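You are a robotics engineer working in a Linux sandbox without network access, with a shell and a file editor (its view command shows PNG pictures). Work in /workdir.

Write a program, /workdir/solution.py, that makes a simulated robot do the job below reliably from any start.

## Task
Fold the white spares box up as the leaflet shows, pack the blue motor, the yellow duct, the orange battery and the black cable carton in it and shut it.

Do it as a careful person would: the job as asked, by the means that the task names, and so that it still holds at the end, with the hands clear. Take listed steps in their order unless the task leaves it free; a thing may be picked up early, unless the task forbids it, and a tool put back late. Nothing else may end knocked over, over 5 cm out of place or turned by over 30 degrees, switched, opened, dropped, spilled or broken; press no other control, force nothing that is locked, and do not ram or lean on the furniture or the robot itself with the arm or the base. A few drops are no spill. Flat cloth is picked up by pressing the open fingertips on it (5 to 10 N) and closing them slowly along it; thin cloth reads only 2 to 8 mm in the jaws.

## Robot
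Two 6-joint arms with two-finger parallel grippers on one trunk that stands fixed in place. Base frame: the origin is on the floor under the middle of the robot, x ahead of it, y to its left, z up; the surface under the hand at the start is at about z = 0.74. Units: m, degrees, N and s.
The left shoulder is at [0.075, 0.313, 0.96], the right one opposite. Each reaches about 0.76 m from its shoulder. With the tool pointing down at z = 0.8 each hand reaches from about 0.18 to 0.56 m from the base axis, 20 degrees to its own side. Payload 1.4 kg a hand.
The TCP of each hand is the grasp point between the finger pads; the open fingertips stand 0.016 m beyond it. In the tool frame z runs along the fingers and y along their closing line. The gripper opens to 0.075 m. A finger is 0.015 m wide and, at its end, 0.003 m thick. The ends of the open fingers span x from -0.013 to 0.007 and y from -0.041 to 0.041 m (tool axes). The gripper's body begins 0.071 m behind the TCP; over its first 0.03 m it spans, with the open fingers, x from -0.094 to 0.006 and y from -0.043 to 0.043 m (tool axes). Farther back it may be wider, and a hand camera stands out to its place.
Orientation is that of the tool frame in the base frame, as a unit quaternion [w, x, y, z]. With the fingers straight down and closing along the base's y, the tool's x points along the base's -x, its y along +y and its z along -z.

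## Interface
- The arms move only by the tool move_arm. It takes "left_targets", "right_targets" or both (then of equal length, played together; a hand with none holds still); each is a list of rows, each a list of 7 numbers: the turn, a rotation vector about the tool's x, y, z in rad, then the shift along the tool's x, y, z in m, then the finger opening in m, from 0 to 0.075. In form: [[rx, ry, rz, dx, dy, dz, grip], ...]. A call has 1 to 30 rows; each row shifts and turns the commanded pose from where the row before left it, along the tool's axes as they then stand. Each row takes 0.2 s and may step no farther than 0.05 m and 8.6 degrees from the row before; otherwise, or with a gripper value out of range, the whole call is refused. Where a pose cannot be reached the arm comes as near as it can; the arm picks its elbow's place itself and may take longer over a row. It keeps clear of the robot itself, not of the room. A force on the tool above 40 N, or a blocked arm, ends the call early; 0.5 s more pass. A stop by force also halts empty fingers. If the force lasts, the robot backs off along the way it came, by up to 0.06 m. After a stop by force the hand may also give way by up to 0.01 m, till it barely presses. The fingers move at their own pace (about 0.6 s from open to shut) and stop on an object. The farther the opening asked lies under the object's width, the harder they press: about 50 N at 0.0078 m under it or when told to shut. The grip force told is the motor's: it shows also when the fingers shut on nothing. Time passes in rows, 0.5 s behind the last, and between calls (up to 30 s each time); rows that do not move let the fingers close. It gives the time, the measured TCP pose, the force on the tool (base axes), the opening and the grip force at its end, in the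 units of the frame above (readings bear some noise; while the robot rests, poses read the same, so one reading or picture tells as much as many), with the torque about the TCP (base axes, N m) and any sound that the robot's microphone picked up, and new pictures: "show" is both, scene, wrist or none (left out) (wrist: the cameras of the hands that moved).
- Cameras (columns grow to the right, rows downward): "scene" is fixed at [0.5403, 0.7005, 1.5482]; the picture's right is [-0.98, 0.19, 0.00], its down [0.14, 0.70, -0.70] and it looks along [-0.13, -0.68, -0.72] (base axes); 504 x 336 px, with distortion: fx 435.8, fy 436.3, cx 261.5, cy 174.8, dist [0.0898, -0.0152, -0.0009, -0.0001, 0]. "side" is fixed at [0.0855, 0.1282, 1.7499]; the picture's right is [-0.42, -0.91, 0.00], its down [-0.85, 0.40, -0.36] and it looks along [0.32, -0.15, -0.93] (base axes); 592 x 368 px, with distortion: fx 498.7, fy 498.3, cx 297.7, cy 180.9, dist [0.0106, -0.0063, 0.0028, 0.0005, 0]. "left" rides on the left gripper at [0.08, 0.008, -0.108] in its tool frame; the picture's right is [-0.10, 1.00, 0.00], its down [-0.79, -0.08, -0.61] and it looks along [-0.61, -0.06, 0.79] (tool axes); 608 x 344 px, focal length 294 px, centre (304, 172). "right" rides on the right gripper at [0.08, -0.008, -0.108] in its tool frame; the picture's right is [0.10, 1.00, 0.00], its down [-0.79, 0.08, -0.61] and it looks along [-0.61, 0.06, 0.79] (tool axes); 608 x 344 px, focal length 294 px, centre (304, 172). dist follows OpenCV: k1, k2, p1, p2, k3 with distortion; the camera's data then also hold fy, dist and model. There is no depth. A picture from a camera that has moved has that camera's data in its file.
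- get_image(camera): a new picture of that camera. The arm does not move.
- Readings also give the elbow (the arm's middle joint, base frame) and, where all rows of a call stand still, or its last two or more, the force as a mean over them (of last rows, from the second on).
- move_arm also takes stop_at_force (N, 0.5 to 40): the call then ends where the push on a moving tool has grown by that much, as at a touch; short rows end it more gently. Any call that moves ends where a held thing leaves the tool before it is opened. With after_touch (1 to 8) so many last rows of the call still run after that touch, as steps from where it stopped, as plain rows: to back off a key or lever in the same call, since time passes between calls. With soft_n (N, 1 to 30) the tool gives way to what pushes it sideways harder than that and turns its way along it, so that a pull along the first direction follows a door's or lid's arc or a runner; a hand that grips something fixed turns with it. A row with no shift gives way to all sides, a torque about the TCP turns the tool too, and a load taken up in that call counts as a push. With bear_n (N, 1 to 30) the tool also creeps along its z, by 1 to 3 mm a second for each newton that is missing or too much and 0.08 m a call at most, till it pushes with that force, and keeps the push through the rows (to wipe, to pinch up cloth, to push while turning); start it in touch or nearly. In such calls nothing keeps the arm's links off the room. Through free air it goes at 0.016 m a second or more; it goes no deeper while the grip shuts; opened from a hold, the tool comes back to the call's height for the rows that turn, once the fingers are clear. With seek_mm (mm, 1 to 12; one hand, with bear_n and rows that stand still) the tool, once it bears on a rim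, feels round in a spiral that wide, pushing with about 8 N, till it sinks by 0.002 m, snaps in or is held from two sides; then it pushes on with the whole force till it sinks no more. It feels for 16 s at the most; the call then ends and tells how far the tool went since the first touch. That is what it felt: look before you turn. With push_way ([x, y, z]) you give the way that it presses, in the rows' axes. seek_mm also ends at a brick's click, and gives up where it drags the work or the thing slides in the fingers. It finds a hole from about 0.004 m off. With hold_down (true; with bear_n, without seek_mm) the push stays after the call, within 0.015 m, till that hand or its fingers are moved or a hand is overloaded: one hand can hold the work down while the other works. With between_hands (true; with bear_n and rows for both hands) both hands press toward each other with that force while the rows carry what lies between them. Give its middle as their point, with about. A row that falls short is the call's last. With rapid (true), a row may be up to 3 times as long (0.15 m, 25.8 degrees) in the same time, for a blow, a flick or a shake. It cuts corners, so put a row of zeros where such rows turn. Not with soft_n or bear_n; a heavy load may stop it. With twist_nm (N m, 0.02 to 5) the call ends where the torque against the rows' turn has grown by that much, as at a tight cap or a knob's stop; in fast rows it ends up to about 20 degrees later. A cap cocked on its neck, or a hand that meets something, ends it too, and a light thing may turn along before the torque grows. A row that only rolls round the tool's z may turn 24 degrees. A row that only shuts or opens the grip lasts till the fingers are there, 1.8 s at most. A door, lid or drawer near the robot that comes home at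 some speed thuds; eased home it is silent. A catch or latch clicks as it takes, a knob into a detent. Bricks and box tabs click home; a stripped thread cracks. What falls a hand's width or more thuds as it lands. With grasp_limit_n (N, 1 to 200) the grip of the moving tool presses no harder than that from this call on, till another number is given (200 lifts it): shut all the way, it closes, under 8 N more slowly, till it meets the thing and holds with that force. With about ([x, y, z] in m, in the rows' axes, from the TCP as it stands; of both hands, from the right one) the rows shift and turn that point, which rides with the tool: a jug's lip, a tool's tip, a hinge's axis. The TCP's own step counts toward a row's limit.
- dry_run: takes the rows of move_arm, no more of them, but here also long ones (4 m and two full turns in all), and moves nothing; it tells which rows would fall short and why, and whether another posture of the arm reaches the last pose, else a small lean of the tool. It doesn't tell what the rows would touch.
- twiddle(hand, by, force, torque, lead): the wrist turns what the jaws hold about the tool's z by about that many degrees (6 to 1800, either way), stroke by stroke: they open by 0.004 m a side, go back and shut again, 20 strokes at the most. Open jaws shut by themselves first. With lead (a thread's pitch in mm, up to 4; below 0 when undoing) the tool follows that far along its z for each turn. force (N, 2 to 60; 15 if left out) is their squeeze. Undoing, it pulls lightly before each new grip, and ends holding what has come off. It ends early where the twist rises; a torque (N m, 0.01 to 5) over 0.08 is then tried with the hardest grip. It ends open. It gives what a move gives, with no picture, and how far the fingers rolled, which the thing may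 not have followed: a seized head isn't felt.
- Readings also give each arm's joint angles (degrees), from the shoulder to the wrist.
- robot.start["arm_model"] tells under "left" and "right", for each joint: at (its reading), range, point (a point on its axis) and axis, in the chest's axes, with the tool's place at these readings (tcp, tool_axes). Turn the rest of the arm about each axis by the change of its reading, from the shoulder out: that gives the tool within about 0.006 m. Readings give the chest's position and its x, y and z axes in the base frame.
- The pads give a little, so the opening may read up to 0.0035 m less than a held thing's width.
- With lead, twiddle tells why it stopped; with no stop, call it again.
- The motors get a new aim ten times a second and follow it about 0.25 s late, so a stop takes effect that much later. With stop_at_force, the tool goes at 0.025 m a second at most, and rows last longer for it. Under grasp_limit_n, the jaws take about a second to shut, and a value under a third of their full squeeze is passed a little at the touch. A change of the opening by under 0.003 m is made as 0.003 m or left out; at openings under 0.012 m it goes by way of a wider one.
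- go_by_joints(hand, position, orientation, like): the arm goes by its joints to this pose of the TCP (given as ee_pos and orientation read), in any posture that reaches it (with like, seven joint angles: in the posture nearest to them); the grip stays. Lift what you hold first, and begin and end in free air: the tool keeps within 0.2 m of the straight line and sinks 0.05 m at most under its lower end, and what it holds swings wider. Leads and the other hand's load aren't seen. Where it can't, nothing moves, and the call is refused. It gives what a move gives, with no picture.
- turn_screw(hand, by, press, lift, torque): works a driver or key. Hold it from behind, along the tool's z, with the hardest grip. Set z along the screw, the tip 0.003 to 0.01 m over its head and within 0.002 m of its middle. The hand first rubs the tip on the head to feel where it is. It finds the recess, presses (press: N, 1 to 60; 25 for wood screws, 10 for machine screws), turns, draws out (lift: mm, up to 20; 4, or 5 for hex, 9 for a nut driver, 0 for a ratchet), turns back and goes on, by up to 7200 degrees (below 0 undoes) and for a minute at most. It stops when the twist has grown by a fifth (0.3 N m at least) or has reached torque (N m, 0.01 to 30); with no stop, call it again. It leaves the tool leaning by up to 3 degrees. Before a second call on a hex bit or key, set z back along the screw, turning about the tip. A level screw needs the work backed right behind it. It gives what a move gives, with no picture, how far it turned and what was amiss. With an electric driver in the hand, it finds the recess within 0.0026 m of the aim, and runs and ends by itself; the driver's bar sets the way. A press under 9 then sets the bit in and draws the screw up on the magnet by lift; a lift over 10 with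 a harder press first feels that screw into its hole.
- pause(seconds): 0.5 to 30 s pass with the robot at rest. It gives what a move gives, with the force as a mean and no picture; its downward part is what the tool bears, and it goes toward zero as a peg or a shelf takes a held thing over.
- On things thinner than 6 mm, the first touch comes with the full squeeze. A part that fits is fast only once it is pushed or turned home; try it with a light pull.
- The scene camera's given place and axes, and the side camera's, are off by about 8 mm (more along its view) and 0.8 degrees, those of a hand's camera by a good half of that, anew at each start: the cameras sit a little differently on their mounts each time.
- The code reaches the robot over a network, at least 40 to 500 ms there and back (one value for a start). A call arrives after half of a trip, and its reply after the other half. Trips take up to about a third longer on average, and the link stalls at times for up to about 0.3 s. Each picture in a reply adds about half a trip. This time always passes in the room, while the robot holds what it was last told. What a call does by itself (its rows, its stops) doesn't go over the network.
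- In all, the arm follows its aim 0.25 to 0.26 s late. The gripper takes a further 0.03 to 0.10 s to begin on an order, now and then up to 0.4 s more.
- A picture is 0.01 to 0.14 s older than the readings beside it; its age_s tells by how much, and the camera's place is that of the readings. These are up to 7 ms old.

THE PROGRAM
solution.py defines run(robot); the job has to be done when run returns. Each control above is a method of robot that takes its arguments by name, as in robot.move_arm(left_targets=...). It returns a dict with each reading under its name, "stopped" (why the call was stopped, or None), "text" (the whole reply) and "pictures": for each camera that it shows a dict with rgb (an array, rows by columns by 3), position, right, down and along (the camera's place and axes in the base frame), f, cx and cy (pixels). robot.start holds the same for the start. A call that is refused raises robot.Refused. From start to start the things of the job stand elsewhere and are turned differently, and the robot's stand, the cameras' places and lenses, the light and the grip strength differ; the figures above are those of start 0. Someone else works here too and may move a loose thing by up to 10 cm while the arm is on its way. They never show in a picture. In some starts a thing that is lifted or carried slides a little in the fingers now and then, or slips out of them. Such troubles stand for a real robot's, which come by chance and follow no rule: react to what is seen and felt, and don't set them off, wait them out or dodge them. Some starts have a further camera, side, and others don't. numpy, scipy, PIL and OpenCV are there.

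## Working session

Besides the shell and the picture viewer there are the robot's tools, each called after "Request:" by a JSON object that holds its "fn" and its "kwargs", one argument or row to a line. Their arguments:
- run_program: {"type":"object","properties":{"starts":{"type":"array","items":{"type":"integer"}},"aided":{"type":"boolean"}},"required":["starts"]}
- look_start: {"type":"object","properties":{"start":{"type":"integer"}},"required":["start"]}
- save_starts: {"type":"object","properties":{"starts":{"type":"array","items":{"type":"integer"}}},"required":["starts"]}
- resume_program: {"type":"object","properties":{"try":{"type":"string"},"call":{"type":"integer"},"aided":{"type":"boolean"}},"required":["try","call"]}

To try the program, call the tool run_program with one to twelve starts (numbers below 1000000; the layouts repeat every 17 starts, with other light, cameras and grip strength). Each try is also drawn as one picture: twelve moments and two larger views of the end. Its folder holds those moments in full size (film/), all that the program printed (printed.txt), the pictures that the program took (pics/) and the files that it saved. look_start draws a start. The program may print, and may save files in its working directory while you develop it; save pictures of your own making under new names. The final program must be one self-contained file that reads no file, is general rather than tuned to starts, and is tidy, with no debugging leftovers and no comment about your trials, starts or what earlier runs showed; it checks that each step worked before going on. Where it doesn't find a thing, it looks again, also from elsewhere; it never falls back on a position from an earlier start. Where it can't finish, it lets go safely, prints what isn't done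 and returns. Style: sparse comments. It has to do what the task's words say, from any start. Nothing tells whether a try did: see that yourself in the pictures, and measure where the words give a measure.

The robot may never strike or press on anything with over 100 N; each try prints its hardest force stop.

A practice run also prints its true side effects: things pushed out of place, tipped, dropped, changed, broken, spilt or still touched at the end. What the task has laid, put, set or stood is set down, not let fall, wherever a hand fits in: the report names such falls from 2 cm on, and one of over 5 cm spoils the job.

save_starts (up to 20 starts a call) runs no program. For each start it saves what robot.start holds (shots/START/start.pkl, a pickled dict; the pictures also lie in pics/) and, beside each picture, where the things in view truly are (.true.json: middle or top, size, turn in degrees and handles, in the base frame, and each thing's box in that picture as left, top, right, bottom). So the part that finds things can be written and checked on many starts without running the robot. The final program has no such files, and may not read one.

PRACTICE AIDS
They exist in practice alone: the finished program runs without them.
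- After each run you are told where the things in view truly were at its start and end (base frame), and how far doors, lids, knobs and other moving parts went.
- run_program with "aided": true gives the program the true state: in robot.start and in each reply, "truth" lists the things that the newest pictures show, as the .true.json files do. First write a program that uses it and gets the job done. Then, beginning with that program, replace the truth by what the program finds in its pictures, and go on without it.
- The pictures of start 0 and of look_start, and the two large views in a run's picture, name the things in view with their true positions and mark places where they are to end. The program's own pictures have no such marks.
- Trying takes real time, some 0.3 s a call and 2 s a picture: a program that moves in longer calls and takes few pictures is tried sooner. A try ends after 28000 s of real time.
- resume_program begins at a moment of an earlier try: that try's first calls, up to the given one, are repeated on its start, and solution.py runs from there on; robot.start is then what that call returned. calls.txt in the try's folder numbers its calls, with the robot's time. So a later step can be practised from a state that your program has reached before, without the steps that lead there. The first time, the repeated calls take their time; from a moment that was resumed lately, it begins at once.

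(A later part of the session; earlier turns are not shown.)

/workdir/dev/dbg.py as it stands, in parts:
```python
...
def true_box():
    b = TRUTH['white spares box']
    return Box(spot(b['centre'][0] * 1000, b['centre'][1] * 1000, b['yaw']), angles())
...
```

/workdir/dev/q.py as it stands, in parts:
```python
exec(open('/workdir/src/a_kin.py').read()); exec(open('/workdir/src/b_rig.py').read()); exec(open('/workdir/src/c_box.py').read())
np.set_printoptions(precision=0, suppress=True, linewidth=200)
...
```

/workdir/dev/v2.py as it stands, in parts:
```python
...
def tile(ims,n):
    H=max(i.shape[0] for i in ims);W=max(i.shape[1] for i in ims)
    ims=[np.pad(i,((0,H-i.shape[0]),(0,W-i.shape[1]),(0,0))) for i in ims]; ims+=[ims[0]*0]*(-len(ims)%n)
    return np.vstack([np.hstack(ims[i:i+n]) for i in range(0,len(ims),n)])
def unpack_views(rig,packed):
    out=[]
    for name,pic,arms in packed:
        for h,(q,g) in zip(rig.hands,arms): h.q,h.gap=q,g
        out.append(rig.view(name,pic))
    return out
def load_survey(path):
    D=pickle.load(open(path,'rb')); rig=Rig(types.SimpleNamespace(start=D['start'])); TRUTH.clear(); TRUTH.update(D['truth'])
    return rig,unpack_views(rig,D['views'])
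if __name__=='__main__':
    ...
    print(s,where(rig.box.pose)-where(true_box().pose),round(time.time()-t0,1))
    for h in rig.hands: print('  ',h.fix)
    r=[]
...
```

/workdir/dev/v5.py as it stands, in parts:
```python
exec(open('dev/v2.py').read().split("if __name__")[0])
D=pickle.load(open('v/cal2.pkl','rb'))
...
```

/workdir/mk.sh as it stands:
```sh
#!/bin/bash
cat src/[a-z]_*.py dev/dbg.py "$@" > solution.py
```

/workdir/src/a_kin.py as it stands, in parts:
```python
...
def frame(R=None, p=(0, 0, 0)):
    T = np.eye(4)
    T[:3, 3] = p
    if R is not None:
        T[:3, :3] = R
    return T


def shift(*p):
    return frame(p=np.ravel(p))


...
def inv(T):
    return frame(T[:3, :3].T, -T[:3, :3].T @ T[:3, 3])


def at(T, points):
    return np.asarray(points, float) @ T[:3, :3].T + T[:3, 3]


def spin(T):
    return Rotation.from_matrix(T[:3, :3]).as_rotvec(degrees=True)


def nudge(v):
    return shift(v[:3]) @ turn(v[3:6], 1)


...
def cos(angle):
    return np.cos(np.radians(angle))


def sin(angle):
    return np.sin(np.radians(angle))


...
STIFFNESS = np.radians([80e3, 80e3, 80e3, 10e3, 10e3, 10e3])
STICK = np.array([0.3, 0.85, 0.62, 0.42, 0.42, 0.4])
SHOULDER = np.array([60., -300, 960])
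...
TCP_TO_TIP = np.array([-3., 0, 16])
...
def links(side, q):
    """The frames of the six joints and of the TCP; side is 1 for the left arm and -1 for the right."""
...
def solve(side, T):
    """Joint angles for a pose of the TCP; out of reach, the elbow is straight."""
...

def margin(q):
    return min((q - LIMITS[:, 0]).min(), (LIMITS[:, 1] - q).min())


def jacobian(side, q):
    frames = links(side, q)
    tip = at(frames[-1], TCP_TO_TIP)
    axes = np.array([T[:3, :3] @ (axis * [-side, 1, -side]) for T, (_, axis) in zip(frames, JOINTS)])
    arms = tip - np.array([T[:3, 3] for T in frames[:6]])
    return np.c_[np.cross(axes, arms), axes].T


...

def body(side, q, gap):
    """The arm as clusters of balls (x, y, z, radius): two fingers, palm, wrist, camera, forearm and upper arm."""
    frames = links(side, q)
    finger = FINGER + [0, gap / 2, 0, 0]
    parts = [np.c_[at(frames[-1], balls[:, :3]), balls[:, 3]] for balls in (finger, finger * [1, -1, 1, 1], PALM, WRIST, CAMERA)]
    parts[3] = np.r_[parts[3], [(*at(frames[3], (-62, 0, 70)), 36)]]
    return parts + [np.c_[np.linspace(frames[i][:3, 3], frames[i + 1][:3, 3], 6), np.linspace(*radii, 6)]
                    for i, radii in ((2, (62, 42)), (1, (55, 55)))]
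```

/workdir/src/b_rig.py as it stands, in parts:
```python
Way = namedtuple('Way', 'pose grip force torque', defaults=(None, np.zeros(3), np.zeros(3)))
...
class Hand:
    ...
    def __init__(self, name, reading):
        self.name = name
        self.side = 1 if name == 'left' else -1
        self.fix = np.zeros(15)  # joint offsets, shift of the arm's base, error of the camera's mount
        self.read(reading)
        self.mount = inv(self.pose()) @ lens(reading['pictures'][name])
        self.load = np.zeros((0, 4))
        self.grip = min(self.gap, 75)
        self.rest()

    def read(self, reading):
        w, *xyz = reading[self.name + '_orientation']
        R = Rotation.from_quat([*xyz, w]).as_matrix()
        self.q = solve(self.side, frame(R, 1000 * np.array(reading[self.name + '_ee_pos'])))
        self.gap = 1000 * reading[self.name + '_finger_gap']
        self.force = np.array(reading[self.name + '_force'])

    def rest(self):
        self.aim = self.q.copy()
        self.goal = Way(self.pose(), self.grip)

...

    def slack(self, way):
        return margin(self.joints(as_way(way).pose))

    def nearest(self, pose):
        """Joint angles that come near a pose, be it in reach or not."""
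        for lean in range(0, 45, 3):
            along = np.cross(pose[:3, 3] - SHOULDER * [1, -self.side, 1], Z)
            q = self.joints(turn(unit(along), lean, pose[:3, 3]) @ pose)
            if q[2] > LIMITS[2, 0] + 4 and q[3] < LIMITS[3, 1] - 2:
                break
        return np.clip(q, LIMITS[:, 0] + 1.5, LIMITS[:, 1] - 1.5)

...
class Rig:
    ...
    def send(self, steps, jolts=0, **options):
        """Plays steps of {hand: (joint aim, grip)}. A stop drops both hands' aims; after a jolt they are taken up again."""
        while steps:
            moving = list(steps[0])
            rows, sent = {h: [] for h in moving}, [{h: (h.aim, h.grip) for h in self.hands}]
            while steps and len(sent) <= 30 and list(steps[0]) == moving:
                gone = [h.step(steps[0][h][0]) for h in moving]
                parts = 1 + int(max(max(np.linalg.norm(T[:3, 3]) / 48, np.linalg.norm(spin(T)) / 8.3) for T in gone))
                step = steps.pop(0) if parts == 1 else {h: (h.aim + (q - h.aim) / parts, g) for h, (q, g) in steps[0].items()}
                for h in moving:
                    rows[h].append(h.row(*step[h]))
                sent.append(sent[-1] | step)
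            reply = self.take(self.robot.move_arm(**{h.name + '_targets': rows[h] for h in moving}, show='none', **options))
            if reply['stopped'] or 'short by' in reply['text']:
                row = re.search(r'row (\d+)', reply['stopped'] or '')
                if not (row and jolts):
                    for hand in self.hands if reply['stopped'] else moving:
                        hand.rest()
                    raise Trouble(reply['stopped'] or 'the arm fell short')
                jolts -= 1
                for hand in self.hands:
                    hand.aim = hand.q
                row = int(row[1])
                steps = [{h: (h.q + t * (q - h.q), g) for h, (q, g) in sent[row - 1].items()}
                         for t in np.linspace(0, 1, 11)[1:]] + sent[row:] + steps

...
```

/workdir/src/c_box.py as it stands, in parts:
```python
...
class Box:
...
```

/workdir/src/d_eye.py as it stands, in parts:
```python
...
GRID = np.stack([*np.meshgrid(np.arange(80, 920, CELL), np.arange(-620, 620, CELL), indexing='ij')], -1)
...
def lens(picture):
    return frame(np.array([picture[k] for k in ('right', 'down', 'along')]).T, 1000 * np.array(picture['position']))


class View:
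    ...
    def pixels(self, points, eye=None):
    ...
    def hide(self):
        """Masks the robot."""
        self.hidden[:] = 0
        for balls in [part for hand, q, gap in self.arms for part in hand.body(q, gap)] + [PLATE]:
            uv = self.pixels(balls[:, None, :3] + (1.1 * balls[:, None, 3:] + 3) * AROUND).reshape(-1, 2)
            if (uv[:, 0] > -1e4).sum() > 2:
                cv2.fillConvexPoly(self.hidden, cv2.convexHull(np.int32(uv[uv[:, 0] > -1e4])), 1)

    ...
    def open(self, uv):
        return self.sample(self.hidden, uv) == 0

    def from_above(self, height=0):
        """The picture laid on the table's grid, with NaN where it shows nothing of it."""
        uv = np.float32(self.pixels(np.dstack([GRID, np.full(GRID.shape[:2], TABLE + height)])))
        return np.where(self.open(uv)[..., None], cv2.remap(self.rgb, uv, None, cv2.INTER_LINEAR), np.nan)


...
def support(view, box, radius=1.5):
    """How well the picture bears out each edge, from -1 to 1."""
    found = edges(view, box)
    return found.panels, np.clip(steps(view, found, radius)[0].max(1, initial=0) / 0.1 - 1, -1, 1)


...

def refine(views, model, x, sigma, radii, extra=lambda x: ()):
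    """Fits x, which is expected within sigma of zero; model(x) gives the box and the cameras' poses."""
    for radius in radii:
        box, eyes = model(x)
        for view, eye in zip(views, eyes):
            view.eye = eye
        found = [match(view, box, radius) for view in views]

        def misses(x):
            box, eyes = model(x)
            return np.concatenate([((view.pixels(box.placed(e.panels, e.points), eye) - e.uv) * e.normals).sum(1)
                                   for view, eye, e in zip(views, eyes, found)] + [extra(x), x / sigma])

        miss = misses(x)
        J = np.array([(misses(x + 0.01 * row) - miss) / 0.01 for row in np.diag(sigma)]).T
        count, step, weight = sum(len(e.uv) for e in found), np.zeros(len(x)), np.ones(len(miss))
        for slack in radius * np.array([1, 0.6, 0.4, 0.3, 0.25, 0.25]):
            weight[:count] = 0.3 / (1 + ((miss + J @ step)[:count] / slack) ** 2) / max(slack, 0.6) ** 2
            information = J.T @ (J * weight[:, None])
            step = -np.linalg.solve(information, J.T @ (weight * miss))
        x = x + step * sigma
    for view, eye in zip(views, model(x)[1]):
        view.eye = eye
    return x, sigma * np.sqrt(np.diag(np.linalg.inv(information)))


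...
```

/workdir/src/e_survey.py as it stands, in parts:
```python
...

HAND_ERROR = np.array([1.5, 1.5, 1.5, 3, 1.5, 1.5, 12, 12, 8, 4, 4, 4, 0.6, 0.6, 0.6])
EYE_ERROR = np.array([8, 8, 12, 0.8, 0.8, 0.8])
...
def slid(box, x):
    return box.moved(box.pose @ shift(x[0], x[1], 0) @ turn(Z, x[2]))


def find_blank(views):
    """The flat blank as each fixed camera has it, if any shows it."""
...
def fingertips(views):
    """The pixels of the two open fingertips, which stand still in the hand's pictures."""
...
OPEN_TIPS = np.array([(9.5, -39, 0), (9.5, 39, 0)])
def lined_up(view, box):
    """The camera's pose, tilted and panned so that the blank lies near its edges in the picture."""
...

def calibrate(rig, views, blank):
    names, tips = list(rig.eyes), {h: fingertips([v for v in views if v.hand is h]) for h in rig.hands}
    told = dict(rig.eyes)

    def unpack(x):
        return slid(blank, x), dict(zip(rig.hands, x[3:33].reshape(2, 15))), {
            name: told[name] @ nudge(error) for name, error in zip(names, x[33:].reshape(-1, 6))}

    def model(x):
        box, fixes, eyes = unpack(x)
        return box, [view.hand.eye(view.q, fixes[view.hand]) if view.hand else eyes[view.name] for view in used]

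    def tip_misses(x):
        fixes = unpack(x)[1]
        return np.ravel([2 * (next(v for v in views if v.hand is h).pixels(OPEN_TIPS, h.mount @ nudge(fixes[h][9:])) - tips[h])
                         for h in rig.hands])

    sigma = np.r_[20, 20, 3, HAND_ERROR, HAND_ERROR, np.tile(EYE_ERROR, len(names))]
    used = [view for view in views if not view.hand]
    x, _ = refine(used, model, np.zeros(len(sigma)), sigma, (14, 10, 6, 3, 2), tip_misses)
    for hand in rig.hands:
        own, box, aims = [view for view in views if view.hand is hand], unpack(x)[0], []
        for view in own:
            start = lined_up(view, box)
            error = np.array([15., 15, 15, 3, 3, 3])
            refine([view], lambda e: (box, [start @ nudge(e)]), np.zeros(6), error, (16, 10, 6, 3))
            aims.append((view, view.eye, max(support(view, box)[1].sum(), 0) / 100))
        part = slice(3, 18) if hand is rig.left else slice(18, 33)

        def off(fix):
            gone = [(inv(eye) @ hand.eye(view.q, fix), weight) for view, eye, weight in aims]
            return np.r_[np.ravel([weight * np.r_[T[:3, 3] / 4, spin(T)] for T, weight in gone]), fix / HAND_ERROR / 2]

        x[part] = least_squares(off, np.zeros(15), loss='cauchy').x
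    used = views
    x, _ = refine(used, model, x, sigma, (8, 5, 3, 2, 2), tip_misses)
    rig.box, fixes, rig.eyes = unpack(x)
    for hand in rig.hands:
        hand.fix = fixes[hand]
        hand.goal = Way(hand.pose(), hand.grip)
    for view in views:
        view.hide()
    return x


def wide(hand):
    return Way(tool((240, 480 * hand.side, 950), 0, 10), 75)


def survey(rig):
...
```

```bash
cd /workdir; python - <<'EOF'
import re
p='src/a_kin.py'; s=open(p).read()
s=s.replace('''def margin(q):''','''def droop(q):
    """How far the wrist hangs off what its motors tell."""
    return np.array([0, 0, 0, sin(q[1:4].sum()), 1.05 * cos(q[4]), 0])


def margin(q):''')
s=s.replace('''STICK = np.array([0.3, 0.85, 0.62, 0.42, 0.42, 0.4])''','''STICK = np.array([0.46, 0.85, 0.62, 0.42, 0.42, 0.4])
BACKLASH = np.array([0.17, 0, 0, 0, 0, 0])''')
open(p,'w').write(s)
p='src/b_rig.py'; s=open(p).read()
s=s.replace('''        self.fix = np.zeros(15)  # joint offsets, shift of the arm's base, error of the camera's mount
        self.read(reading)
        self.mount = inv(self.pose()) @ lens(reading['pictures'][name])
''','''        self.shoulder = SHOULDER * [1, -self.side, 1]
        self.aim = None
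        self.read(reading)
        self.mount = inv(links(self.side, self.q)[-1] @ shift(TCP_TO_TIP)) @ lens(reading['pictures'][name])
        self.correct(np.zeros(18))
''')
s=s.replace('''        self.q = solve(self.side, frame(R, 1000 * np.array(reading[self.name + '_ee_pos'])))
''','''        self.q = self.motors = solve(self.side, frame(R, 1000 * np.array(reading[self.name + '_ee_pos'])))
        if self.aim is not None:
            self.q = self.motors - BACKLASH * np.tanh((self.aim - self.motors) / 0.12)
''')
a=s.index('    def rest(self):'); b=s.index('    def slack(self')
s=s[:a]+'''    def correct(self, errors):
        """Takes in the joints' offsets and how far the arm's foot and the camera lie off their places."""
        self.offsets = errors[:6] + (0.3, 1.3, 0, 0, 0.3, 0)
        self.foot = shift(self.shoulder) @ nudge(errors[6:12] + (0, 0, 0, 0, -1.1, 0)) @ shift(-self.shoulder)
        self.camera = self.mount @ nudge(errors[12:])

    def rest(self):
        self.aim = self.motors.copy()
        self.goal = Way(self.pose(), self.grip)

    def pose(self, q=None):
        q = self.q if q is None else q
        return self.foot @ links(self.side, q + self.offsets + droop(q))[-1] @ shift(TCP_TO_TIP)

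    def eye(self, q=None):
        return self.pose(q) @ self.camera

    def body(self, q=None, gap=None):
        q = self.q if q is None else q
        return body([self.foot @ T for T in links(self.side, q + self.offsets + droop(q))], self.gap if gap is None else gap)

    def joints(self, pose):
        q = solve(self.side, inv(self.foot) @ pose @ shift(-TCP_TO_TIP)) - self.offsets
        return q - droop(q - droop(q))

'''+s[b:]
s=s.replace("along = np.cross(pose[:3, 3] - SHOULDER * [1, -self.side, 1], Z)","along = np.cross(pose[:3, 3] - self.shoulder, Z)")
s=s.replace("                    hand.aim = hand.q\n","                    hand.aim = hand.motors\n").replace("(h.q + t * (q - h.q), g)","(h.aim + t * (q - h.aim), g)")
open(p,'w').write(s)
p='src/a_kin.py'; s=open(p).read()
s=s.replace('''def body(side, q, gap):''','def body(frames, gap):').replace('''    frames = links(side, q)
    finger =''','    finger =')
open(p,'w').write(s)
p='src/e_survey.py'; s=open(p).read()
s=s.replace("HAND_ERROR = np.array([1.5, 1.5, 1.5, 3, 1.5, 1.5, 12, 12, 8, 4, 4, 4, 0.6, 0.6, 0.6])","HAND_ERROR = np.array([1, 1, 1, 3.5, 1.2, 2, 12, 10, 6, 0.3, 0.4, 0.1, 4, 4, 5, 0.5, 0.5, 0.5])")
a=s.index('def calibrate'); b=s.index('def wide')
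s=s[:a]+'''def calibrate(rig, views, blank):
    told, shares = dict(rig.eyes), {rig.left: slice(3, 21), rig.right: slice(21, 39)}
    own = {hand: [view for view in views if view.hand is hand] for hand in rig.hands}
    tips = {hand: fingertips(own[hand]) for hand in rig.hands}

    def model(x):
        for hand, share in shares.items():
            hand.correct(x[share])
        rig.eyes = {name: eye @ nudge(error) for (name, eye), error in zip(told.items(), x[39:].reshape(-1, 6))}
        return slid(blank, x), [view.hand.eye(view.q) if view.hand else rig.eyes[view.name] for view in used]

    def tip_misses():
        return np.ravel([2 * (own[hand][0].pixels(OPEN_TIPS, hand.camera) - tips[hand]) for hand in rig.hands])

    sigma = np.r_[20, 20, 3, HAND_ERROR, HAND_ERROR, np.tile(EYE_ERROR, len(told))]
    used = [view for view in views if not view.hand]
    x, _ = refine(used, model, np.zeros(len(sigma)), sigma, (14, 10, 6, 3, 2), tip_misses)
    box = slid(blank, x)
    for hand, share in shares.items():
        for view in own[hand]:
            start = lined_up(view, box)
            refine([view], lambda e: (box, [start @ nudge(e)]), np.zeros(6), np.array([15., 15, 15, 3, 3, 3]), (16, 10, 6, 3))
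        weights = [max(support(view, box)[1].sum(), 0) / 100 for view in own[hand]]

        def off(errors):
            hand.correct(errors)
            gone = [inv(view.eye) @ hand.eye(view.q) for view in own[hand]]
            return np.r_[np.ravel([w * np.r_[T[:3, 3] / 4, spin(T)] for T, w in zip(gone, weights)]), errors / HAND_ERROR / 2]

        x[share] = least_squares(off, np.zeros(18), loss='cauchy').x
    used = views
    x, _ = refine(used, model, x, sigma, (8, 5, 3, 2, 2), tip_misses)
    rig.box = slid(blank, x)
    for hand in rig.hands:
        hand.goal = Way(hand.pose(), hand.grip)
    for view in views:
        view.hide()
    return x


'''+s[b:]
open(p,'w').write(s)
p='src/d_eye.py'; s=open(p).read()
s=s.replace("extra=lambda x: ()","extra=tuple").replace("[extra(x), x / sigma]","[extra(), x / sigma]")
open(p,'w').write(s)
p='dev/v2.py'; s=open(p).read()
s=s.replace('''    out=[]
    for name,pic,arms in packed:
        for h,(q,g) in zip(rig.hands,arms): h.q,h.gap=q,g
''','''    out=[]; prev={}
    for name,pic,arms in packed:
        for h,(q,g) in zip(rig.hands,arms):
            h.q,h.gap=q,g
            if OLD and name==h.name:
                h.q=q-BACKLASH*np.tanh(q-prev.get(h,q)); prev[h]=q
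''').replace("def unpack_views","OLD=False\ndef unpack_views").replace("def load_survey(path):\n","def load_survey(path):\n    global OLD; OLD='048' in path\n").replace("for h in rig.hands: print('  ',h.fix)","print(x[3:39].reshape(2,18))")
open(p,'w').write(s)
EOF
./mk.sh dev/g0.py; time python dev/v2.py 0 2 5 7 11 14
```

```text
0 [-5.8 -5.4 -0.6] 7.0
[[ 0.3 -0.2 -0.6  3.4 -0.2  1.2  8.3 -0.9 -1.8 -0.1  0.1 -0.  -4.5 -6.6 -3.5 -0.3 -0.2  0.4]
 [-0.6  0.8 -0.7  6.  -0.1  3.  15.1 -5.2 -2.4  0.  -0.5 -0.  -4.3  3.3 -5.2 -0.5  0.1 -0.2]]
   264/1.0/0.2 266/1.0/0.2 264/1.0/0.2 266/1.0/0.2 182/1.0/0.8 137/1.0/0.4 175/1.0/0.7 150/1.0/0.7 120/1.0/0.6 193/1.0/0.7 181/1.0/0.6 131/1.0/0.5 202/1.0/0.2 177/1.0/0.2 153/1.0/0.5 144/1.0/0.6 114/1.0/0.7 82/1.0/0.4 60/1.0/0.7 181/1.0/0.5 61/1.0/1.1 66/1.0/0.6 264/1.0/0.2 227/1.0/0.2
2 [-2.  -1.3 -0.2] 6.3
[[  0.3  -0.1   0.1   0.4   0.8   0.5   3.9   1.5   4.4  -0.2   0.2  -0.   -2.4   2.5   1.1  -0.4   0.    0.1]
 [ -0.3   0.5  -0.5  -2.5  -0.1  -3.2 -12.8  -0.5   3.1   0.2  -0.5  -0.    0.8   2.6  -2.5   0.2   0.5   0.3]]
   185/1.0/0.3 221/1.0/0.2 265/1.0/0.3 266/1.0/0.2 190/1.0/0.5 160/1.0/0.7 143/1.0/0.6 158/1.0/0.4 131/1.0/0.5 178/1.0/0.6 151/1.0/0.6 170/1.0/0.5 199/1.0/0.3 208/1.0/0.2 120/1.0/0.5 109/1.0/0.7 84/1.0/0.9 141/1.0/0.5 134/1.0/0.5 122/1.0/0.5 158/1.0/0.6 81/1.0/0.6 265/1.0/0.3 217/1.0/0.2
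5 [-7.2 -0.2 -0.3] 6.8
[[ 0.2 -0.1 -0.2  0.8  0.7 -1.4 -3.7 -0.5  1.2 -0.3  0.  -0.  -0.3 -2.3  5.1  0.1 -0.   0.5]
 [-0.3  0.3 -0.   3.6 -1.3  1.   8.7 -4.6 -0.4  0.2 -0.3 -0.   1.7  0.7  5.3 -0.2 -0.1 -0.1]]
   241/1.0/0.4 81/1.0/0.4 0/nan/nan 190/1.0/0.2 185/1.0/0.6 141/1.0/0.8 146/0.9/0.5 156/1.0/0.5 134/1.0/0.6 223/1.0/0.6 152/1.0/0.5 119/1.0/0.6 0/nan/nan 107/1.0/0.2 191/1.0/0.4 151/1.0/0.7 177/0.8/0.8 157/1.0/0.5 124/1.0/0.5 261/0.9/0.7 150/1.0/0.6 115/1.0/0.6 223/1.0/0.4 122/1.0/0.2
7 [-4.3  4.2  0.1] 6.0
[[-0.5  0.4 -0.4  4.9  0.4 -3.3 13.7 -0.7 -1.1 -0.3 -0.3  0.  -2.6  0.7  0.1 -0.1  0.5  0.4]
 [ 0.3  0.7 -0.1 -1.2  1.3  1.1 -8.6  3.9  4.1  0.2 -0.6  0.   0.4 -2.1  9.3 -0.3 -0.1 -0.1]]
   230/1.0/0.2 232/1.0/0.2 261/1.0/0.2 264/1.0/0.2 201/1.0/0.6 128/1.0/0.5 174/1.0/0.7 161/1.0/0.6 118/1.0/0.5 183/1.0/0.5 146/1.0/0.5 149/1.0/0.7 222/1.0/0.2 230/1.0/0.2 191/1.0/0.6 162/1.0/0.6 163/1.0/0.7 138/1.0/0.3 156/1.0/0.5 190/1.0/0.5 161/1.0/0.7 100/1.0/0.4 254/1.0/0.2 122/1.0/0.2
11 [-1.9  2.7  0.4] 5.7
[[-0.3 -0.   0.3  4.1 -0.2  2.  16.9  4.3  1.3  0.2 -0.   0.  -2.5  1.   1.  -0.2  0.2 -0.3]
 [-0.1 -0.1 -0.   1.8 -0.5  1.5  6.9  0.1  2.2  0.1  0.3 -0.  -1.2  2.7  7.2 -0.4  0.1  0.1]]
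   205/1.0/0.3 137/1.0/0.2 128/1.0/0.2 225/1.0/0.2 193/1.0/0.5 142/1.0/0.4 177/0.9/0.6 145/1.0/0.6 96/1.0/0.5 174/1.0/0.3 154/1.0/0.6 118/1.0/0.7 158/1.0/0.3 219/1.0/0.2 173/1.0/0.6 152/1.0/0.6 137/1.0/0.5 138/1.0/0.5 134/1.0/0.7 147/1.0/0.5 81/1.0/0.4 96/1.0/0.6 115/1.0/0.2 103/1.0/0.2
14 [-6.4  0.7 -0.7] 5.7
[[ 0.2  0.3  0.3  2.2 -1.   1.4  7.4  7.1  2.3 -0.  -0.3 -0.   0.6  0.7  5.5  0.3 -0.1 -0.1]
 [-0.2 -0.1 -0.   2.  -0.3  0.6  0.7 -3.2 -1.4  0.2 -0.3 -0.   4.1 -1.8  6.1  0.4  0.2 -0.2]]
   209/1.0/0.3 92/1.0/0.2 263/1.0/0.3 53/1.0/0.2 198/1.0/0.5 159/1.0/0.6 173/1.0/0.5 175/1.0/0.5 125/1.0/0.5 262/1.0/0.6 169/1.0/0.7 142/1.0/0.7 238/1.0/0.2 53/1.0/0.2 217/1.0/0.7 161/1.0/0.6 160/1.0/0.7 173/1.0/0.6 132/1.0/0.4 214/1.0/0.4 186/1.0/0.5 136/1.0/0.6 263/1.0/0.3 114/1.0/0.2/workdir/dev/v2.py:35: RuntimeWarning: Mean of empty slice.
  r.append(f'{len(sp)}/{sp.mean():.1f}/{np.sqrt((d**2).mean()):.1f}')
numpy/_core/_methods.py:144: RuntimeWarning: invalid value encountered in scalar divide
  ret = ret.dtype.type(ret / rcount)

real	0m41.920s
user	0m44.188s
sys	0m0.592s
```

```bash
cd /workdir; cat > dev/v6.py <<'EOF'
exec(open('dev/v2.py').read().split("if __name__")[0])
rows=[]
for s in (0,2,5,7,11,14):
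    rig,views=load_survey(f'runs/048_start{s}/survey.pkl')
    blank=find_blank([v for v in views if not v.hand][:4]); x=calibrate(rig,views,blank)
    pickle.dump((x,rig.box.pose,rig.eyes,[v.eye for v in views]),open(f'v/cal_{s}.pkl','wb'))
    ims=[]
    for sel in (lambda v:v.name=='scene',lambda v:v.name=='side',lambda v:v.name=='left',lambda v:v.name=='right'):
        A=np.array([v.from_above() for v in views if sel(v)] or [np.zeros((*GRID.shape[:2],3))])
        ims.append(np.uint8(np.nan_to_num(np.nanmedian(A,0)))[::-1,::-1,::-1])
    rows+=ims
cv2.imwrite('v/a.png',tile(rows,4))
EOF
python dev/v6.py 2>/dev/null
```

```text
(no output)
```

View /workdir/v/a.png

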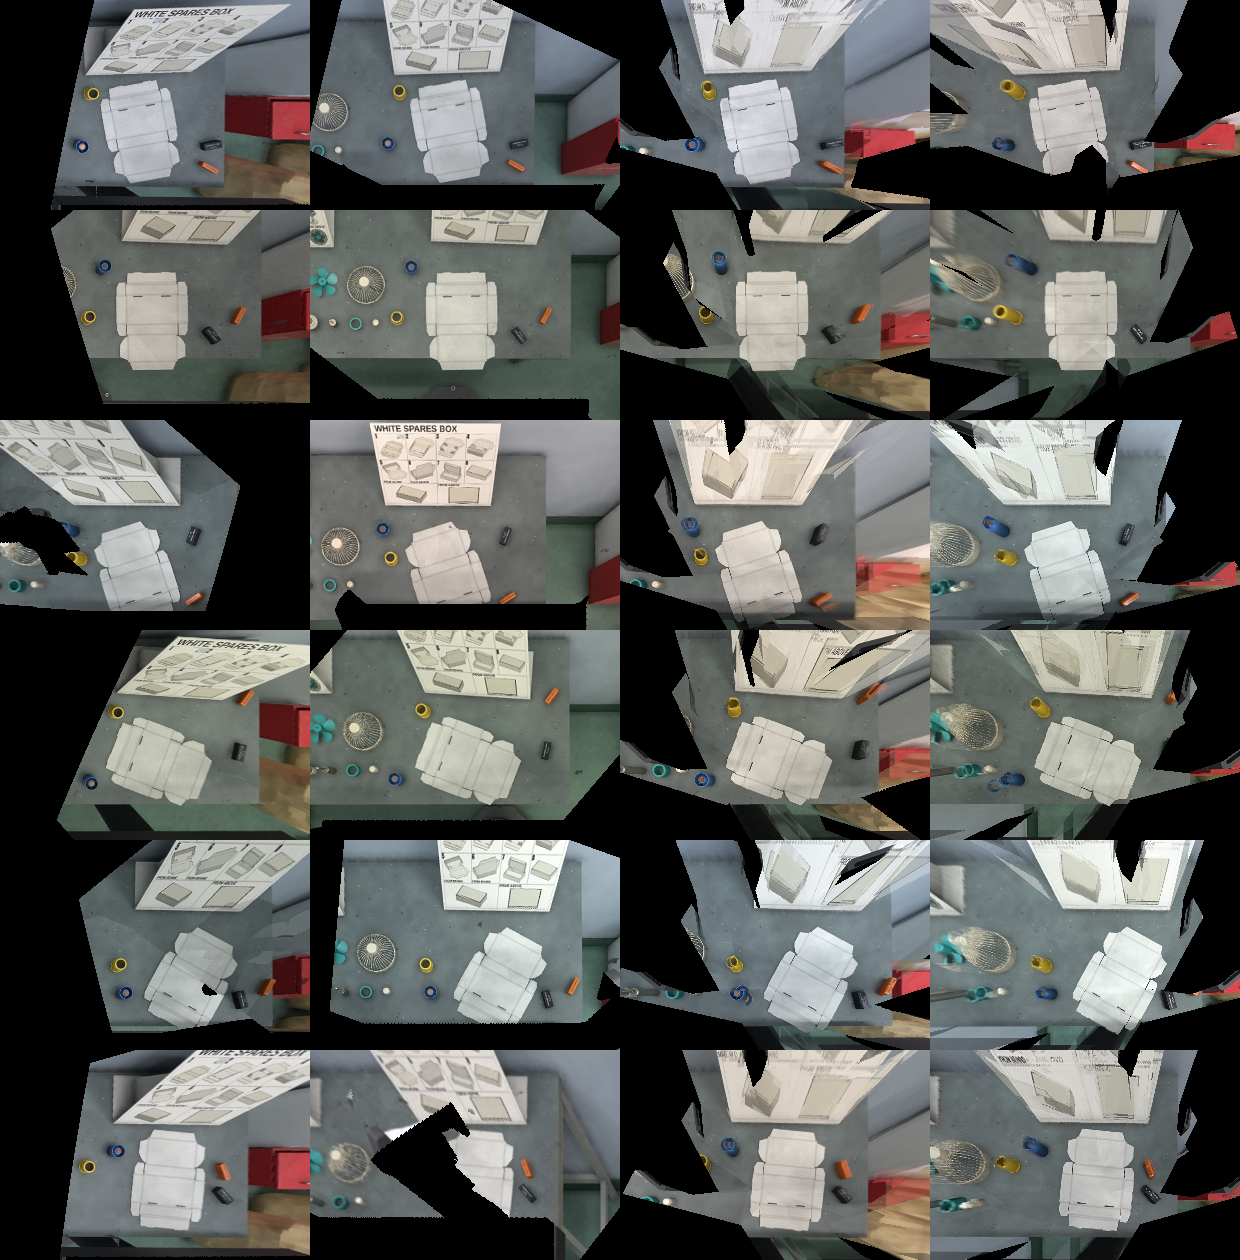

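```bash
cd /workdir; cat >> dev/v2.py <<'EOF'
def load_cal(s):
    rig,views=load_survey(f'runs/048_start{s}/survey.pkl')
    x,pose,rig.eyes,eyes=pickle.load(open(f'v/cal_{s}.pkl','rb'))
    rig.left.correct(x[3:21]); rig.right.correct(x[21:39]); rig.box=Box(pose)
    for v,e in zip(views,eyes): v.eye=e; v.hide()
    return rig,views
EOF
python - <<'EOF'
s=open('/workdir/dev/v2.py').read()
a=s.index("if __name__"); b=s.index("def load_cal")
open('/workdir/dev/v2.py','w').write(s[:a]+s[b:]+s[a:b])
EOF
cat > dev/v7.py <<'EOF'
exec(open('dev/v2.py').read().split("if __name__")[0])
ims=[]
for s in (0,2,5,7,11,14):
    rig,views=load_cal(s); G=rig.box.pose@inv(true_box().pose)
    for n in ('blue motor','yellow duct','orange battery','black cable carton'):
        p=at(G,np.array(TRUTH[n]['centre'])*1000); got=[]
        for v in [views[2]]+sorted([v for v in views if v.hand],key=lambda v:np.linalg.norm(v.eye[:3,3]-p)):
            uv=v.pixels(p); r=int(50*v.focal[0]/np.linalg.norm(v.eye[:3,3]-p)*1.2)
            if v.open(uv[None])[0] and len(got)<3:
                got.append(cv2.resize(cv2.getRectSubPix(np.uint8(v.rgb[...,::-1]),(2*r,2*r),tuple(map(float,uv))),(100,100),interpolation=cv2.INTER_CUBIC))
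        ims+=got+[np.zeros((100,100,3),np.uint8)]*(3-len(got))
cv2.imwrite('v/a.png',tile(ims,12))
print({k:TRUTH[k] for k in ('blue motor','orange battery')})
EOF
python dev/v7.py
```

```text
{'blue motor': {'name': 'blue motor', 'centre': [0.519, 0.168, 0.754], 'size': [0.05, 0.05, 0.028], 'yaw': 50.0, 'tilt': 0, 'foot_top_z': [0.74, 0.768]}, 'orange battery': {'name': 'orange battery', 'centre': [0.441, -0.258, 0.75], 'size': [0.068, 0.02, 0.02], 'yaw': 21.0, 'tilt': 0, 'foot_top_z': [0.74, 0.76]}}
```

View /workdir/v/a.png

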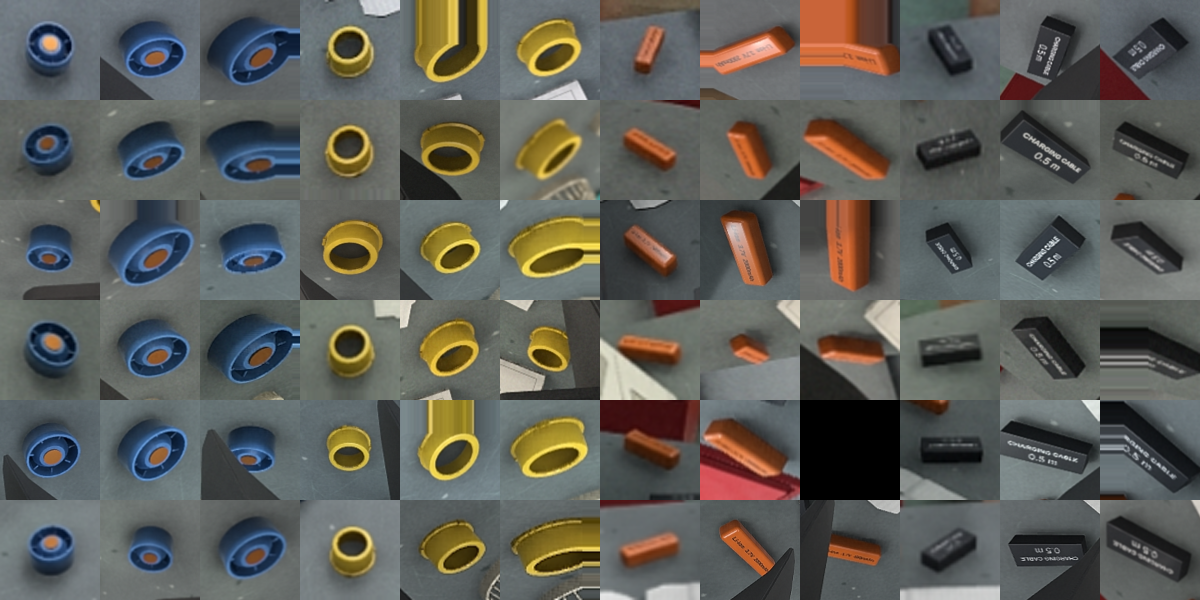

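```bash
cd /workdir; df -h . | tail -1; for r in 033 035 041 042 043 044 045; do echo "== $r"; sed -n '/^def main/,$p' runs/${r}_start13/solution.py | cut -c1-220; done; grep -h "side'" runs/03[3-5]_start13/printed.txt | head; grep -h "ear gap\|ear done" runs/035_start13/printed.txt | cut -c1-150
```

```text
/dev/vda        252G  2.0G   80G   3% /
== 033
def main(robot):
    rig,L,R=harness(robot); restore(rig,'026_start13/d')
    T=shift(375,-10,TABLE)
    swing(rig,T)
    mark(rig,'e')
    tilt_crack(rig,L,R,'front wall')
    mark(rig,'e2')
    roll_on(rig,R,L)
    mark(rig,'f')
== 035
def main(robot):
    rig,L,R=harness(robot); restore(rig,'022_start13/a',29)
    fold_side(rig,L,R,'left side'); pretend(LS=90,LF=-18,LB=-18)
    fold_side(rig,R,L,'right side'); pretend(RS=90,RF=-18,RB=-18); mark(rig,'b')
    swing(rig,shift(392,10,TABLE)@turn(Z,-90))
    for h,o,sg,w in ((R,L,1,'right'),(L,R,-1,'left')):
        box=true_box()
        travel(rig,{h:up(box.pose@tool((110*sg,0,0),90),110)})
        press(rig,o,box.pose@tool((-65*sg,0,3),90,0,-20*sg),18)
        fold_ear(rig,h,w+' front ear'); fold_ear(rig,h,w+' back ear')
        lift(rig,o)
    pretend(RF=85,RB=85,LF=85,LB=80)
    mark(rig,'c')
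    travel(rig,{R:tool((380,-200,830),0)})
    carry(rig,L,'yellow duct',0,shift(320,340,TABLE))
    carry(rig,R,'orange battery',81,shift(330,-255,TABLE)@turn(Z,0))
    swing(rig,shift(375,-10,TABLE))
    mark(rig,'e')
    tilt_crack(rig,L,R,'front wall')
    mark(rig,'e2')
    roll_on(rig,R,L)
    mark(rig,'f')
== 041
def main(robot):
    rig,L,R=harness(robot); restore(rig,'040_start13/f2'); h=R
    box = true_box()
    say = lambda w: print(w, at(inv(box.pose), h.touch()), round(h.gap, 1), rig.reply.get('right_finger_force'), h.push(), brief(('LS','RS','LF','RF','LB','RB','LW','RW')))
    aside(rig, L)
    T = box.pose @ tool((0, -55, 12))
    rig.move({h: [up(T, 50, 30)]}); rig.settle(h, within=1.5)
    rig.move({h: [T]}, 80); rig.settle(h, within=1.5); say('in')
    mark(rig, 'in')
    squeeze(rig, h, 0, 12); say('G12')
    for n in (8, 14, 20):
        rig.move({h: [Way(shift(0, 0, -6) @ T, 0, -n * Z)]}, 40); say(n)
    rig.move({h: [Way(shift(0, 0, -6) @ T, 0, -3 * Z)]}, 100)
    for g in (18, 25, 35, 200):
        squeeze(rig, h, 0, g); say(g)
    squeeze(rig, h, 0, 5); say(5); rig.take(robot.pause(seconds=1)); say(5)
    squeeze(rig, h, 24, 200); say('open')
== 042
def main(robot):
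    rig,L,R=harness(robot); restore(rig,'041_start13/in')
    click(rig,R); mark(rig,'f')
    raise_lid(rig,L,R); mark(rig,'g')
    lid={'back wall':47,'lid':13}
    place(rig,R,shift(450,-50,TABLE)@turn(Z,7))
    fold_wing(rig,L,'left wing',lid,24); mark(rig,'h')
    place(rig,R,shift(365,-30,TABLE)@turn(Z,40))
    fold_wing(rig,L,'right wing',lid); mark(rig,'i')
    place(rig,R,shift(385,0,TABLE)@turn(Z,-10))
    fold_flap(rig,L,lid); mark(rig,'j')
== 043
def main(robot):
    rig,L,R=harness(robot); restore(rig,'042_start13/g')
    lid={'back wall':45,'lid':11}
    place(rig,R,shift(445,-50,TABLE)@turn(Z,7))
    fold_wing(rig,L,'left wing',lid,24); mark(rig,'h')
    place(rig,R,shift(365,-30,TABLE)@turn(Z,40))
    fold_wing(rig,L,'right wing',lid); mark(rig,'i')
    place(rig,R,shift(385,0,TABLE)@turn(Z,-10))
    fold_flap(rig,L,lid); mark(rig,'j')
== 044
def main(robot):
    rig,L,R=harness(robot); restore(rig,'043_start13/j')
    pretend(pose=shift(391,-1,TABLE)@turn(Z,-11),BW=33,LID=9)
    release(rig,R); aside(rig,L)
    B=true_box().pose
    spot=lambda x,y,yaw: B@shift(x,y,3)@turn(Z,yaw)
    carry(rig,R,'black cable carton',-6,spot(12,4,90),25)
    carry(rig,R,'orange battery',-1,spot(-22,4,90))
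    aside(rig,R)
    carry(rig,L,'yellow duct',-20,spot(62,2,0),10)
    carry(rig,L,'blue motor',-20,spot(-64,2,0),10)
    mark(rig,'packed')
    shut(rig,L,R)
    mark(rig,'shut')
== 045
def main(robot):
    rig,L,R=harness(robot); restore(rig,'043_start13/j')
    pretend(pose=shift(391,-1,TABLE)@turn(Z,-11),BW=33,LID=9)
    release(rig,R); aside(rig,L)
    B=true_box().pose
    spot=lambda x,y,yaw: B@shift(x,y,3)@turn(Z,yaw)
    carry(rig,R,'black cable carton',-6,spot(12,4,90),25)
    carry(rig,R,'orange battery',-1,spot(-22,4,90))
    aside(rig,R); mark(rig,'bars')
    carry(rig,L,'yellow duct',-20,spot(62,2,0),25,150); rig.move({L:[up(L.goal,80)]})
    travel(rig,{L:tool((440,340,900),-20,10)},160)
    carry(rig,L,'blue motor',-20,spot(-64,2,0),20,150)
    mark(rig,'packed')
    shut(rig,L,R)
    mark(rig,'shut')
11 32.29680782926827 right ['right side', 1, 40]
['left side', 1, 40, np.float64(31.69632212606801)]
    fold_side(rig,L,R,'left side'); pretend(LS=90,LF=-18,LB=-18)
11 53.49679346998356 right ['right side', 1, 30]
11 42.10937140724707 right ['right side', 1, 40]
['left side', 1, 40, np.float64(24.099824681864405)]
ear gap 2.0 23.4 152 [395 9 741 y-89 t0] LS=91.4 RS=91.3
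ear done [395 9 741 y-89 t0] LS=91.4 RS=91.2
ear gap 2.0 -38.6 150 [395 9 741 y-89 t0] LS=91.4 RS=91.1
ear done [393 7 741 y-90 t0] LS=91.4 RS=92.2
ear gap 2.0 24.5 152 [396 9 741 y-92 t0] LS=91.2 RS=92.2
ear done [393 10 741 y-90 t0] LS=91.0 RS=90.7
ear gap 2.0 -37.5 148 [393 10 741 y-90 t0] LS=90.7 RS=90.0
ear done [393 10 741 y-90 t0] LS=91.5 RS=90.0
```

```bash
cd /workdir; cut -c1-190 runs/047_start13/printed.txt; cut -c1-190 runs/045_start13/printed.txt | tail -22;  cut -c1-170 runs/041_start13/printed.txt | tail -22
```

```text
up [-0.6  2.8 61.2] [0.7 0.2 4.9] [ -0.2 -95.   34.2] [-0.4 -0.1  1. ] [389 -9 741 y-11 t0] FW=89.3 BW=90.6 LID=72.0 FL=49.6
('tuck', -85) [-0.7  2.8 61.1] [-0.7 -1.7  0. ] [  2.2 -77.6  46.7] [-0.3  2.8  0.5] [389 -9 741 y-11 t0] FW=89.3 BW=90.6 LID=72.9 FL=53.9
('tuck', -73) [-0.8 -0.1 69. ] [-1.  -5.3 -3.2] [  2.2 -60.9  48.9] [0.7 6.6 1.3] [388 -14 741 y-11 t0] FW=89.5 BW=90.6 LID=64.6 FL=99.9
('tuck', -61) [-1.3  0.4 69.6] [ -1.9 -10.4  -5.1] [  1.5 -59.6  50.4] [ 2.6 17.  -1. ] [388 -14 741 y-11 t0] FW=90.7 BW=90.9 LID=64.3 FL=103.7
MARK tucked time 668.1 call 406
seat [-1.3 -4.3 70.8] [-1.5 -8.6 -3.1] [  0.1 -53.6  43.9] [ 2.2 13.1 -3.8] [389 -7 741 y-11 t0] FW=90.6 BW=90.8 LID=67.9 FL=103.8
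18 [-2.  -5.5 68. ] [ -2.2 -10.8 -13.6] [  0.3 -53.8  40. ] [ 2.  12.6 -3.1] [389 -7 741 y-11 t0] FW=90.6 BW=90.9 LID=69.9 FL=103.8
14 [-0.8 -5.9 51.2] [ -2.7  -9.5 -17.7] [  0.6 -52.1  39.8] [ 1.8 11.7 -1.9] [389 -5 741 y-11 t0] FW=90.5 BW=90.1 LID=85.5 FL=115.6
eased [ 0.5 -4.2 48.4] [-0.6 -0.  -6.5] [  2.3 -51.2  37.6] [-0.1  0.6  1.5] [389 -5 741 y-11 t0] FW=89.3 BW=86.5 LID=91.2 FL=97.3
off [-0.4 -5.3 41.8] [-0.3  0.5 -5. ] [  1.5 -71.   74.7] [-0.5 -1.8  3.2] [389 -7 741 y-12 t0] FW=89.3 BW=87.2 LID=96.3 FL=83.1
('press', 10) [-0.6 -4.6 42. ] [  0.    0.5 -11.4] [  1.4 -71.   74.6] [-0.4 -1.8  3.4] [389 -7 741 y-12 t0] FW=89.3 BW=87.2 LID=96.3 FL=83.1
('press', 16) [-0.1 -4.1 41.7] [  0.    1.4 -18.5] [  1.4 -71.2  74.6] [-0.4 -1.8  3.4] [389 -7 741 y-12 t0] FW=89.3 BW=87.2 LID=96.4 FL=83.1
('press', 24) [-0.9 -4.4 41.3] [  0.2   2.6 -27.4] [  1.4 -71.3  74.7] [-0.5 -1.8  3.3] [389 -7 741 y-12 t0] FW=89.3 BW=87.2 LID=96.4 FL=83.1
MARK pressed time 678.6 call 414
free [ -3.2  -5.3 132.9] [ 0.7 -0.3  8.9] [  1.2 -71.7  74.6] [-0.4 -1.5  3.1] [389 -7 741 y-12 t0] FW=89.3 BW=87.1 LID=96.3 FL=83.1
wait [ -3.   -5.4 133.2] [ 0.6 -0.4  8.9] [  1.1 -71.8  74.7] [-0.4 -1.5  3. ] [389 -7 741 y-12 t0] FW=89.3 BW=87.1 LID=96.3 FL=83.1
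wait [ -2.9  -6.2 133.9] [ 0.6 -0.1  9.1] [  1.1 -72.1  74.7] [-0.4 -1.4  2.9] [389 -7 741 y-12 t0] FW=89.3 BW=87.1 LID=96.3 FL=83.1
MARK packed time 645.2 call 389
ready [  0.8 174.1  77.1] [ 0.4 -0.2  4.2] [  1.  -70.8  27.6] [-0.1  1.4 -1.1] [391 -1 741 y-12 t0] FW=89.3 BW=32.6 LID=6.9 LW=89.5 RW=92.0 FL=49.7
0.35 [ -1.3 115.6 110.5] [0.3 1.  6.2] [  1.  -70.6  27.6] [-0.1  1.3 -1. ] [391 -1 741 y-12 t0] FW=89.3 BW=56.1 LID=10.9 LW=89.5 RW=92.0 FL=49.7
0.7 [ -2.2  62.1 120.1] [0.2 1.3 5.9] [  1.  -70.5  27.6] [-0.1  1.3 -1. ] [391 -4 741 y-12 t0] FW=89.3 BW=78.1 LID=14.6 LW=89.5 RW=92.0 FL=49.7
1 [ -0.1  23.7 109.7] [-0.7 -0.5  2.7] [  1.1 -70.6  27.5] [-0.1  1.3 -1. ] [391 -4 742 y-12 t0] FW=89.4 BW=90.6 LID=26.5 LW=89.5 RW=92.0 FL=49.7
52 [-0.1 11.3 96.6] [0.2 0.8 3. ] [  1.1 -71.   27.2] [ 0.1  1.6 -1.1] [391 -4 741 y-11 t0] FW=89.3 BW=90.6 LID=40.8 LW=89.5 RW=92.0 FL=49.7
42 [-0.9 10.  78.5] [0.5 0.6 1.1] [  1.1 -71.1  27.3] [ 0.1  1.6 -1.1] [390 -4 741 y-11 t0] FW=89.3 BW=90.6 LID=53.8 LW=89.5 RW=92.0 FL=49.7
32 [-0.8  5.9 66.9] [0.1 0.4 1.2] [  1.1 -70.9  27.2] [ 0.1  1.5 -1. ] [390 -4 741 y-11 t0] FW=89.3 BW=90.6 LID=65.7 LW=89.5 RW=92.0 FL=49.7
23 [-0.8  5.9 59. ] [ 0.1 -0.3  0.7] [  1.2 -70.9  27.3] [ 0.1  1.6 -1.1] [390 -4 741 y-11 t0] FW=89.3 BW=90.6 LID=74.1 LW=89.5 RW=92.0 FL=49.6
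MARK k time 658.4 call 398
('tuck', -80) [-1.3  5.6 57.4] [ 0.1 -1.   2.9] [  2.  -80.   36.9] [-0.2  2.5 -0.6] [390 -4 741 y-11 t0] FW=89.3 BW=90.6 LID=75.9 LW=89.5 RW=92.0 FL=60.8
('tuck', -70) [-2.   2.2 63.2] [-0.4 -3.6  0.7] [  1.1 -71.1  37.8] [ 0.6  6.3 -1.8] [390 -3 741 y-11 t0] FW=89.4 BW=90.6 LID=72.4 LW=89.5 RW=92.0 FL=79.7
('tuck', -61) [-2.5  3.  64.2] [-1.5 -8.9  0.4] [ -0.6 -69.3  39.2] [ 2.2 14.5 -5.8] [390 -3 741 y-11 t0] FW=90.7 BW=90.6 LID=71.8 LW=89.5 RW=92.0 FL=83.9
15 [-2.4  2.9 64.3] [ -2.1 -11.2  -9.1] [ -0.6 -69.2  39.2] [ 2.2 14.5 -5.8] [390 -2 741 y-11 t0] FW=90.7 BW=90.7 LID=71.7 LW=89.5 RW=92.0 FL=84.0
8 [-2.5  2.4 64.4] [ -2.2 -11.3 -15.3] [ -0.5 -69.2  39. ] [ 2.3 14.5 -5.6] [390 -2 741 y-11 t0] FW=90.6 BW=90.8 LID=71.6 LW=89.5 RW=92.0 FL=84.1
off [-1.7 -0.8 49.7] [-0.1 -0.1 -9.2] [ -1.9 -86.1  42.2] [ 0.4 -0.7  2.6] [390 -2 741 y-11 t0] FW=89.3 BW=90.6 LID=85.4 LW=89.5 RW=92.0 FL=28.4
('press', 10) [-1.6 -0.5 49.4] [  0.2   0.5 -14.1] [ -1.8 -86.2  42.1] [ 0.4 -0.7  2.5] [390 -2 741 y-11 t0] FW=89.3 BW=90.6 LID=85.8 LW=89.5 RW=92.0 FL=25.0
('press', 16) [-1.8  0.7 48. ] [  0.2   1.1 -20.2] [ -1.8 -86.3  42.1] [ 0.4 -0.7  2.5] [390 -2 741 y-11 t0] FW=89.3 BW=89.5 LID=88.0 LW=89.5 RW=92.0 FL=11.1
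free [-1.5  5.1 94.7] [ 0.1 -0.9  7.2] [ -1.8 -86.6  42.1] [ 0.3 -0.6  2.4] [390 -5 741 y-11 t0] FW=89.3 BW=77.2 LID=63.3 LW=89.5 RW=91.9 FL=32.6
wait [-1.3  4.8 95.1] [ 0.1 -0.9  7.3] [ -2.  -86.9  42.1] [ 0.4 -0.4  2.1] [390 -5 741 y-11 t0] FW=89.3 BW=77.1 LID=63.3 LW=89.5 RW=91.9 FL=32.6
wait [-1.2  4.6 95.2] [ 0.1 -0.9  7.2] [ -1.9 -87.2  42.1] [ 0.4 -0.4  2. ] [390 -5 741 y-11 t0] FW=89.3 BW=77.0 LID=63.3 LW=89.5 RW=91.8 FL=32.6
MARK shut time 685.2 call 414
in [  0.4 -55.2  11.2] 29.8 0.1 [0.4 0.3 3.9] [375 -10 742 y-1 t0] FW=89.5 WT=70.6 IW=106.7
MARK in time 400.0 call 239
G12 [  1.  -55.1  11.3] 9.1 9.2 [0.3 0.4 3.9] [375 -9 742 y-1 t0] FW=90.0 WT=70.4 IW=109.7
  ! heard: click, click
8 [  1.6 -55.6  11.8] 9.4 10.8 [ -0.4   0.9 -11.8] [375 -9 742 y-1 t0] FW=89.7 WT=80.4 IW=100.1
14 [  2.8 -54.9   3.3] 9.2 9.7 [ -0.6   0.3 -13.4] [376 -8 742 y-1 t0] FW=89.5 WT=82.6 IW=98.0
20 [  2.7 -55.1   3.4] 9.2 9.4 [ -0.5   0.4 -19.5] [376 -8 742 y-1 t0] FW=89.5 WT=82.6 IW=98.0
18 [  3.2 -54.7   2.6] 9.0 15.0 [-0.6  0.1 -2.6] [376 -8 742 y-1 t0] FW=89.5 WT=82.6 IW=98.0
25 [  3.2 -54.7   2.6] 8.9 25.9 [-0.6  0.1 -2.6] [376 -8 742 y-1 t0] FW=89.5 WT=82.6 IW=98.0
35 [  3.2 -54.7   2.6] 8.8 31.8 [-0.6  0.1 -2.6] [376 -8 742 y-1 t0] FW=89.5 WT=82.6 IW=98.1
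200 [  3.2 -54.7   2.6] 8.5 54.6 [-0.6  0.1 -2.6] [376 -8 742 y-1 t0] FW=89.5 WT=82.5 IW=98.1
5 [  3.1 -54.7   2.7] 9.1 8.7 [-0.6  0.1 -2.9] [376 -8 742 y-1 t0] FW=89.5 WT=82.5 IW=98.1
5 [  3.1 -54.7   2.7] 9.2 8.6 [-0.6  0.1 -2.9] [376 -8 742 y-1 t0] FW=89.5 WT=82.5 IW=98.1
open [  3.  -56.1   2.7] 24.2 0.0 [-0.7  0.2 -2.9] [376 -8 742 y-1 t0] FW=89.3 WT=82.1 IW=96.8
```

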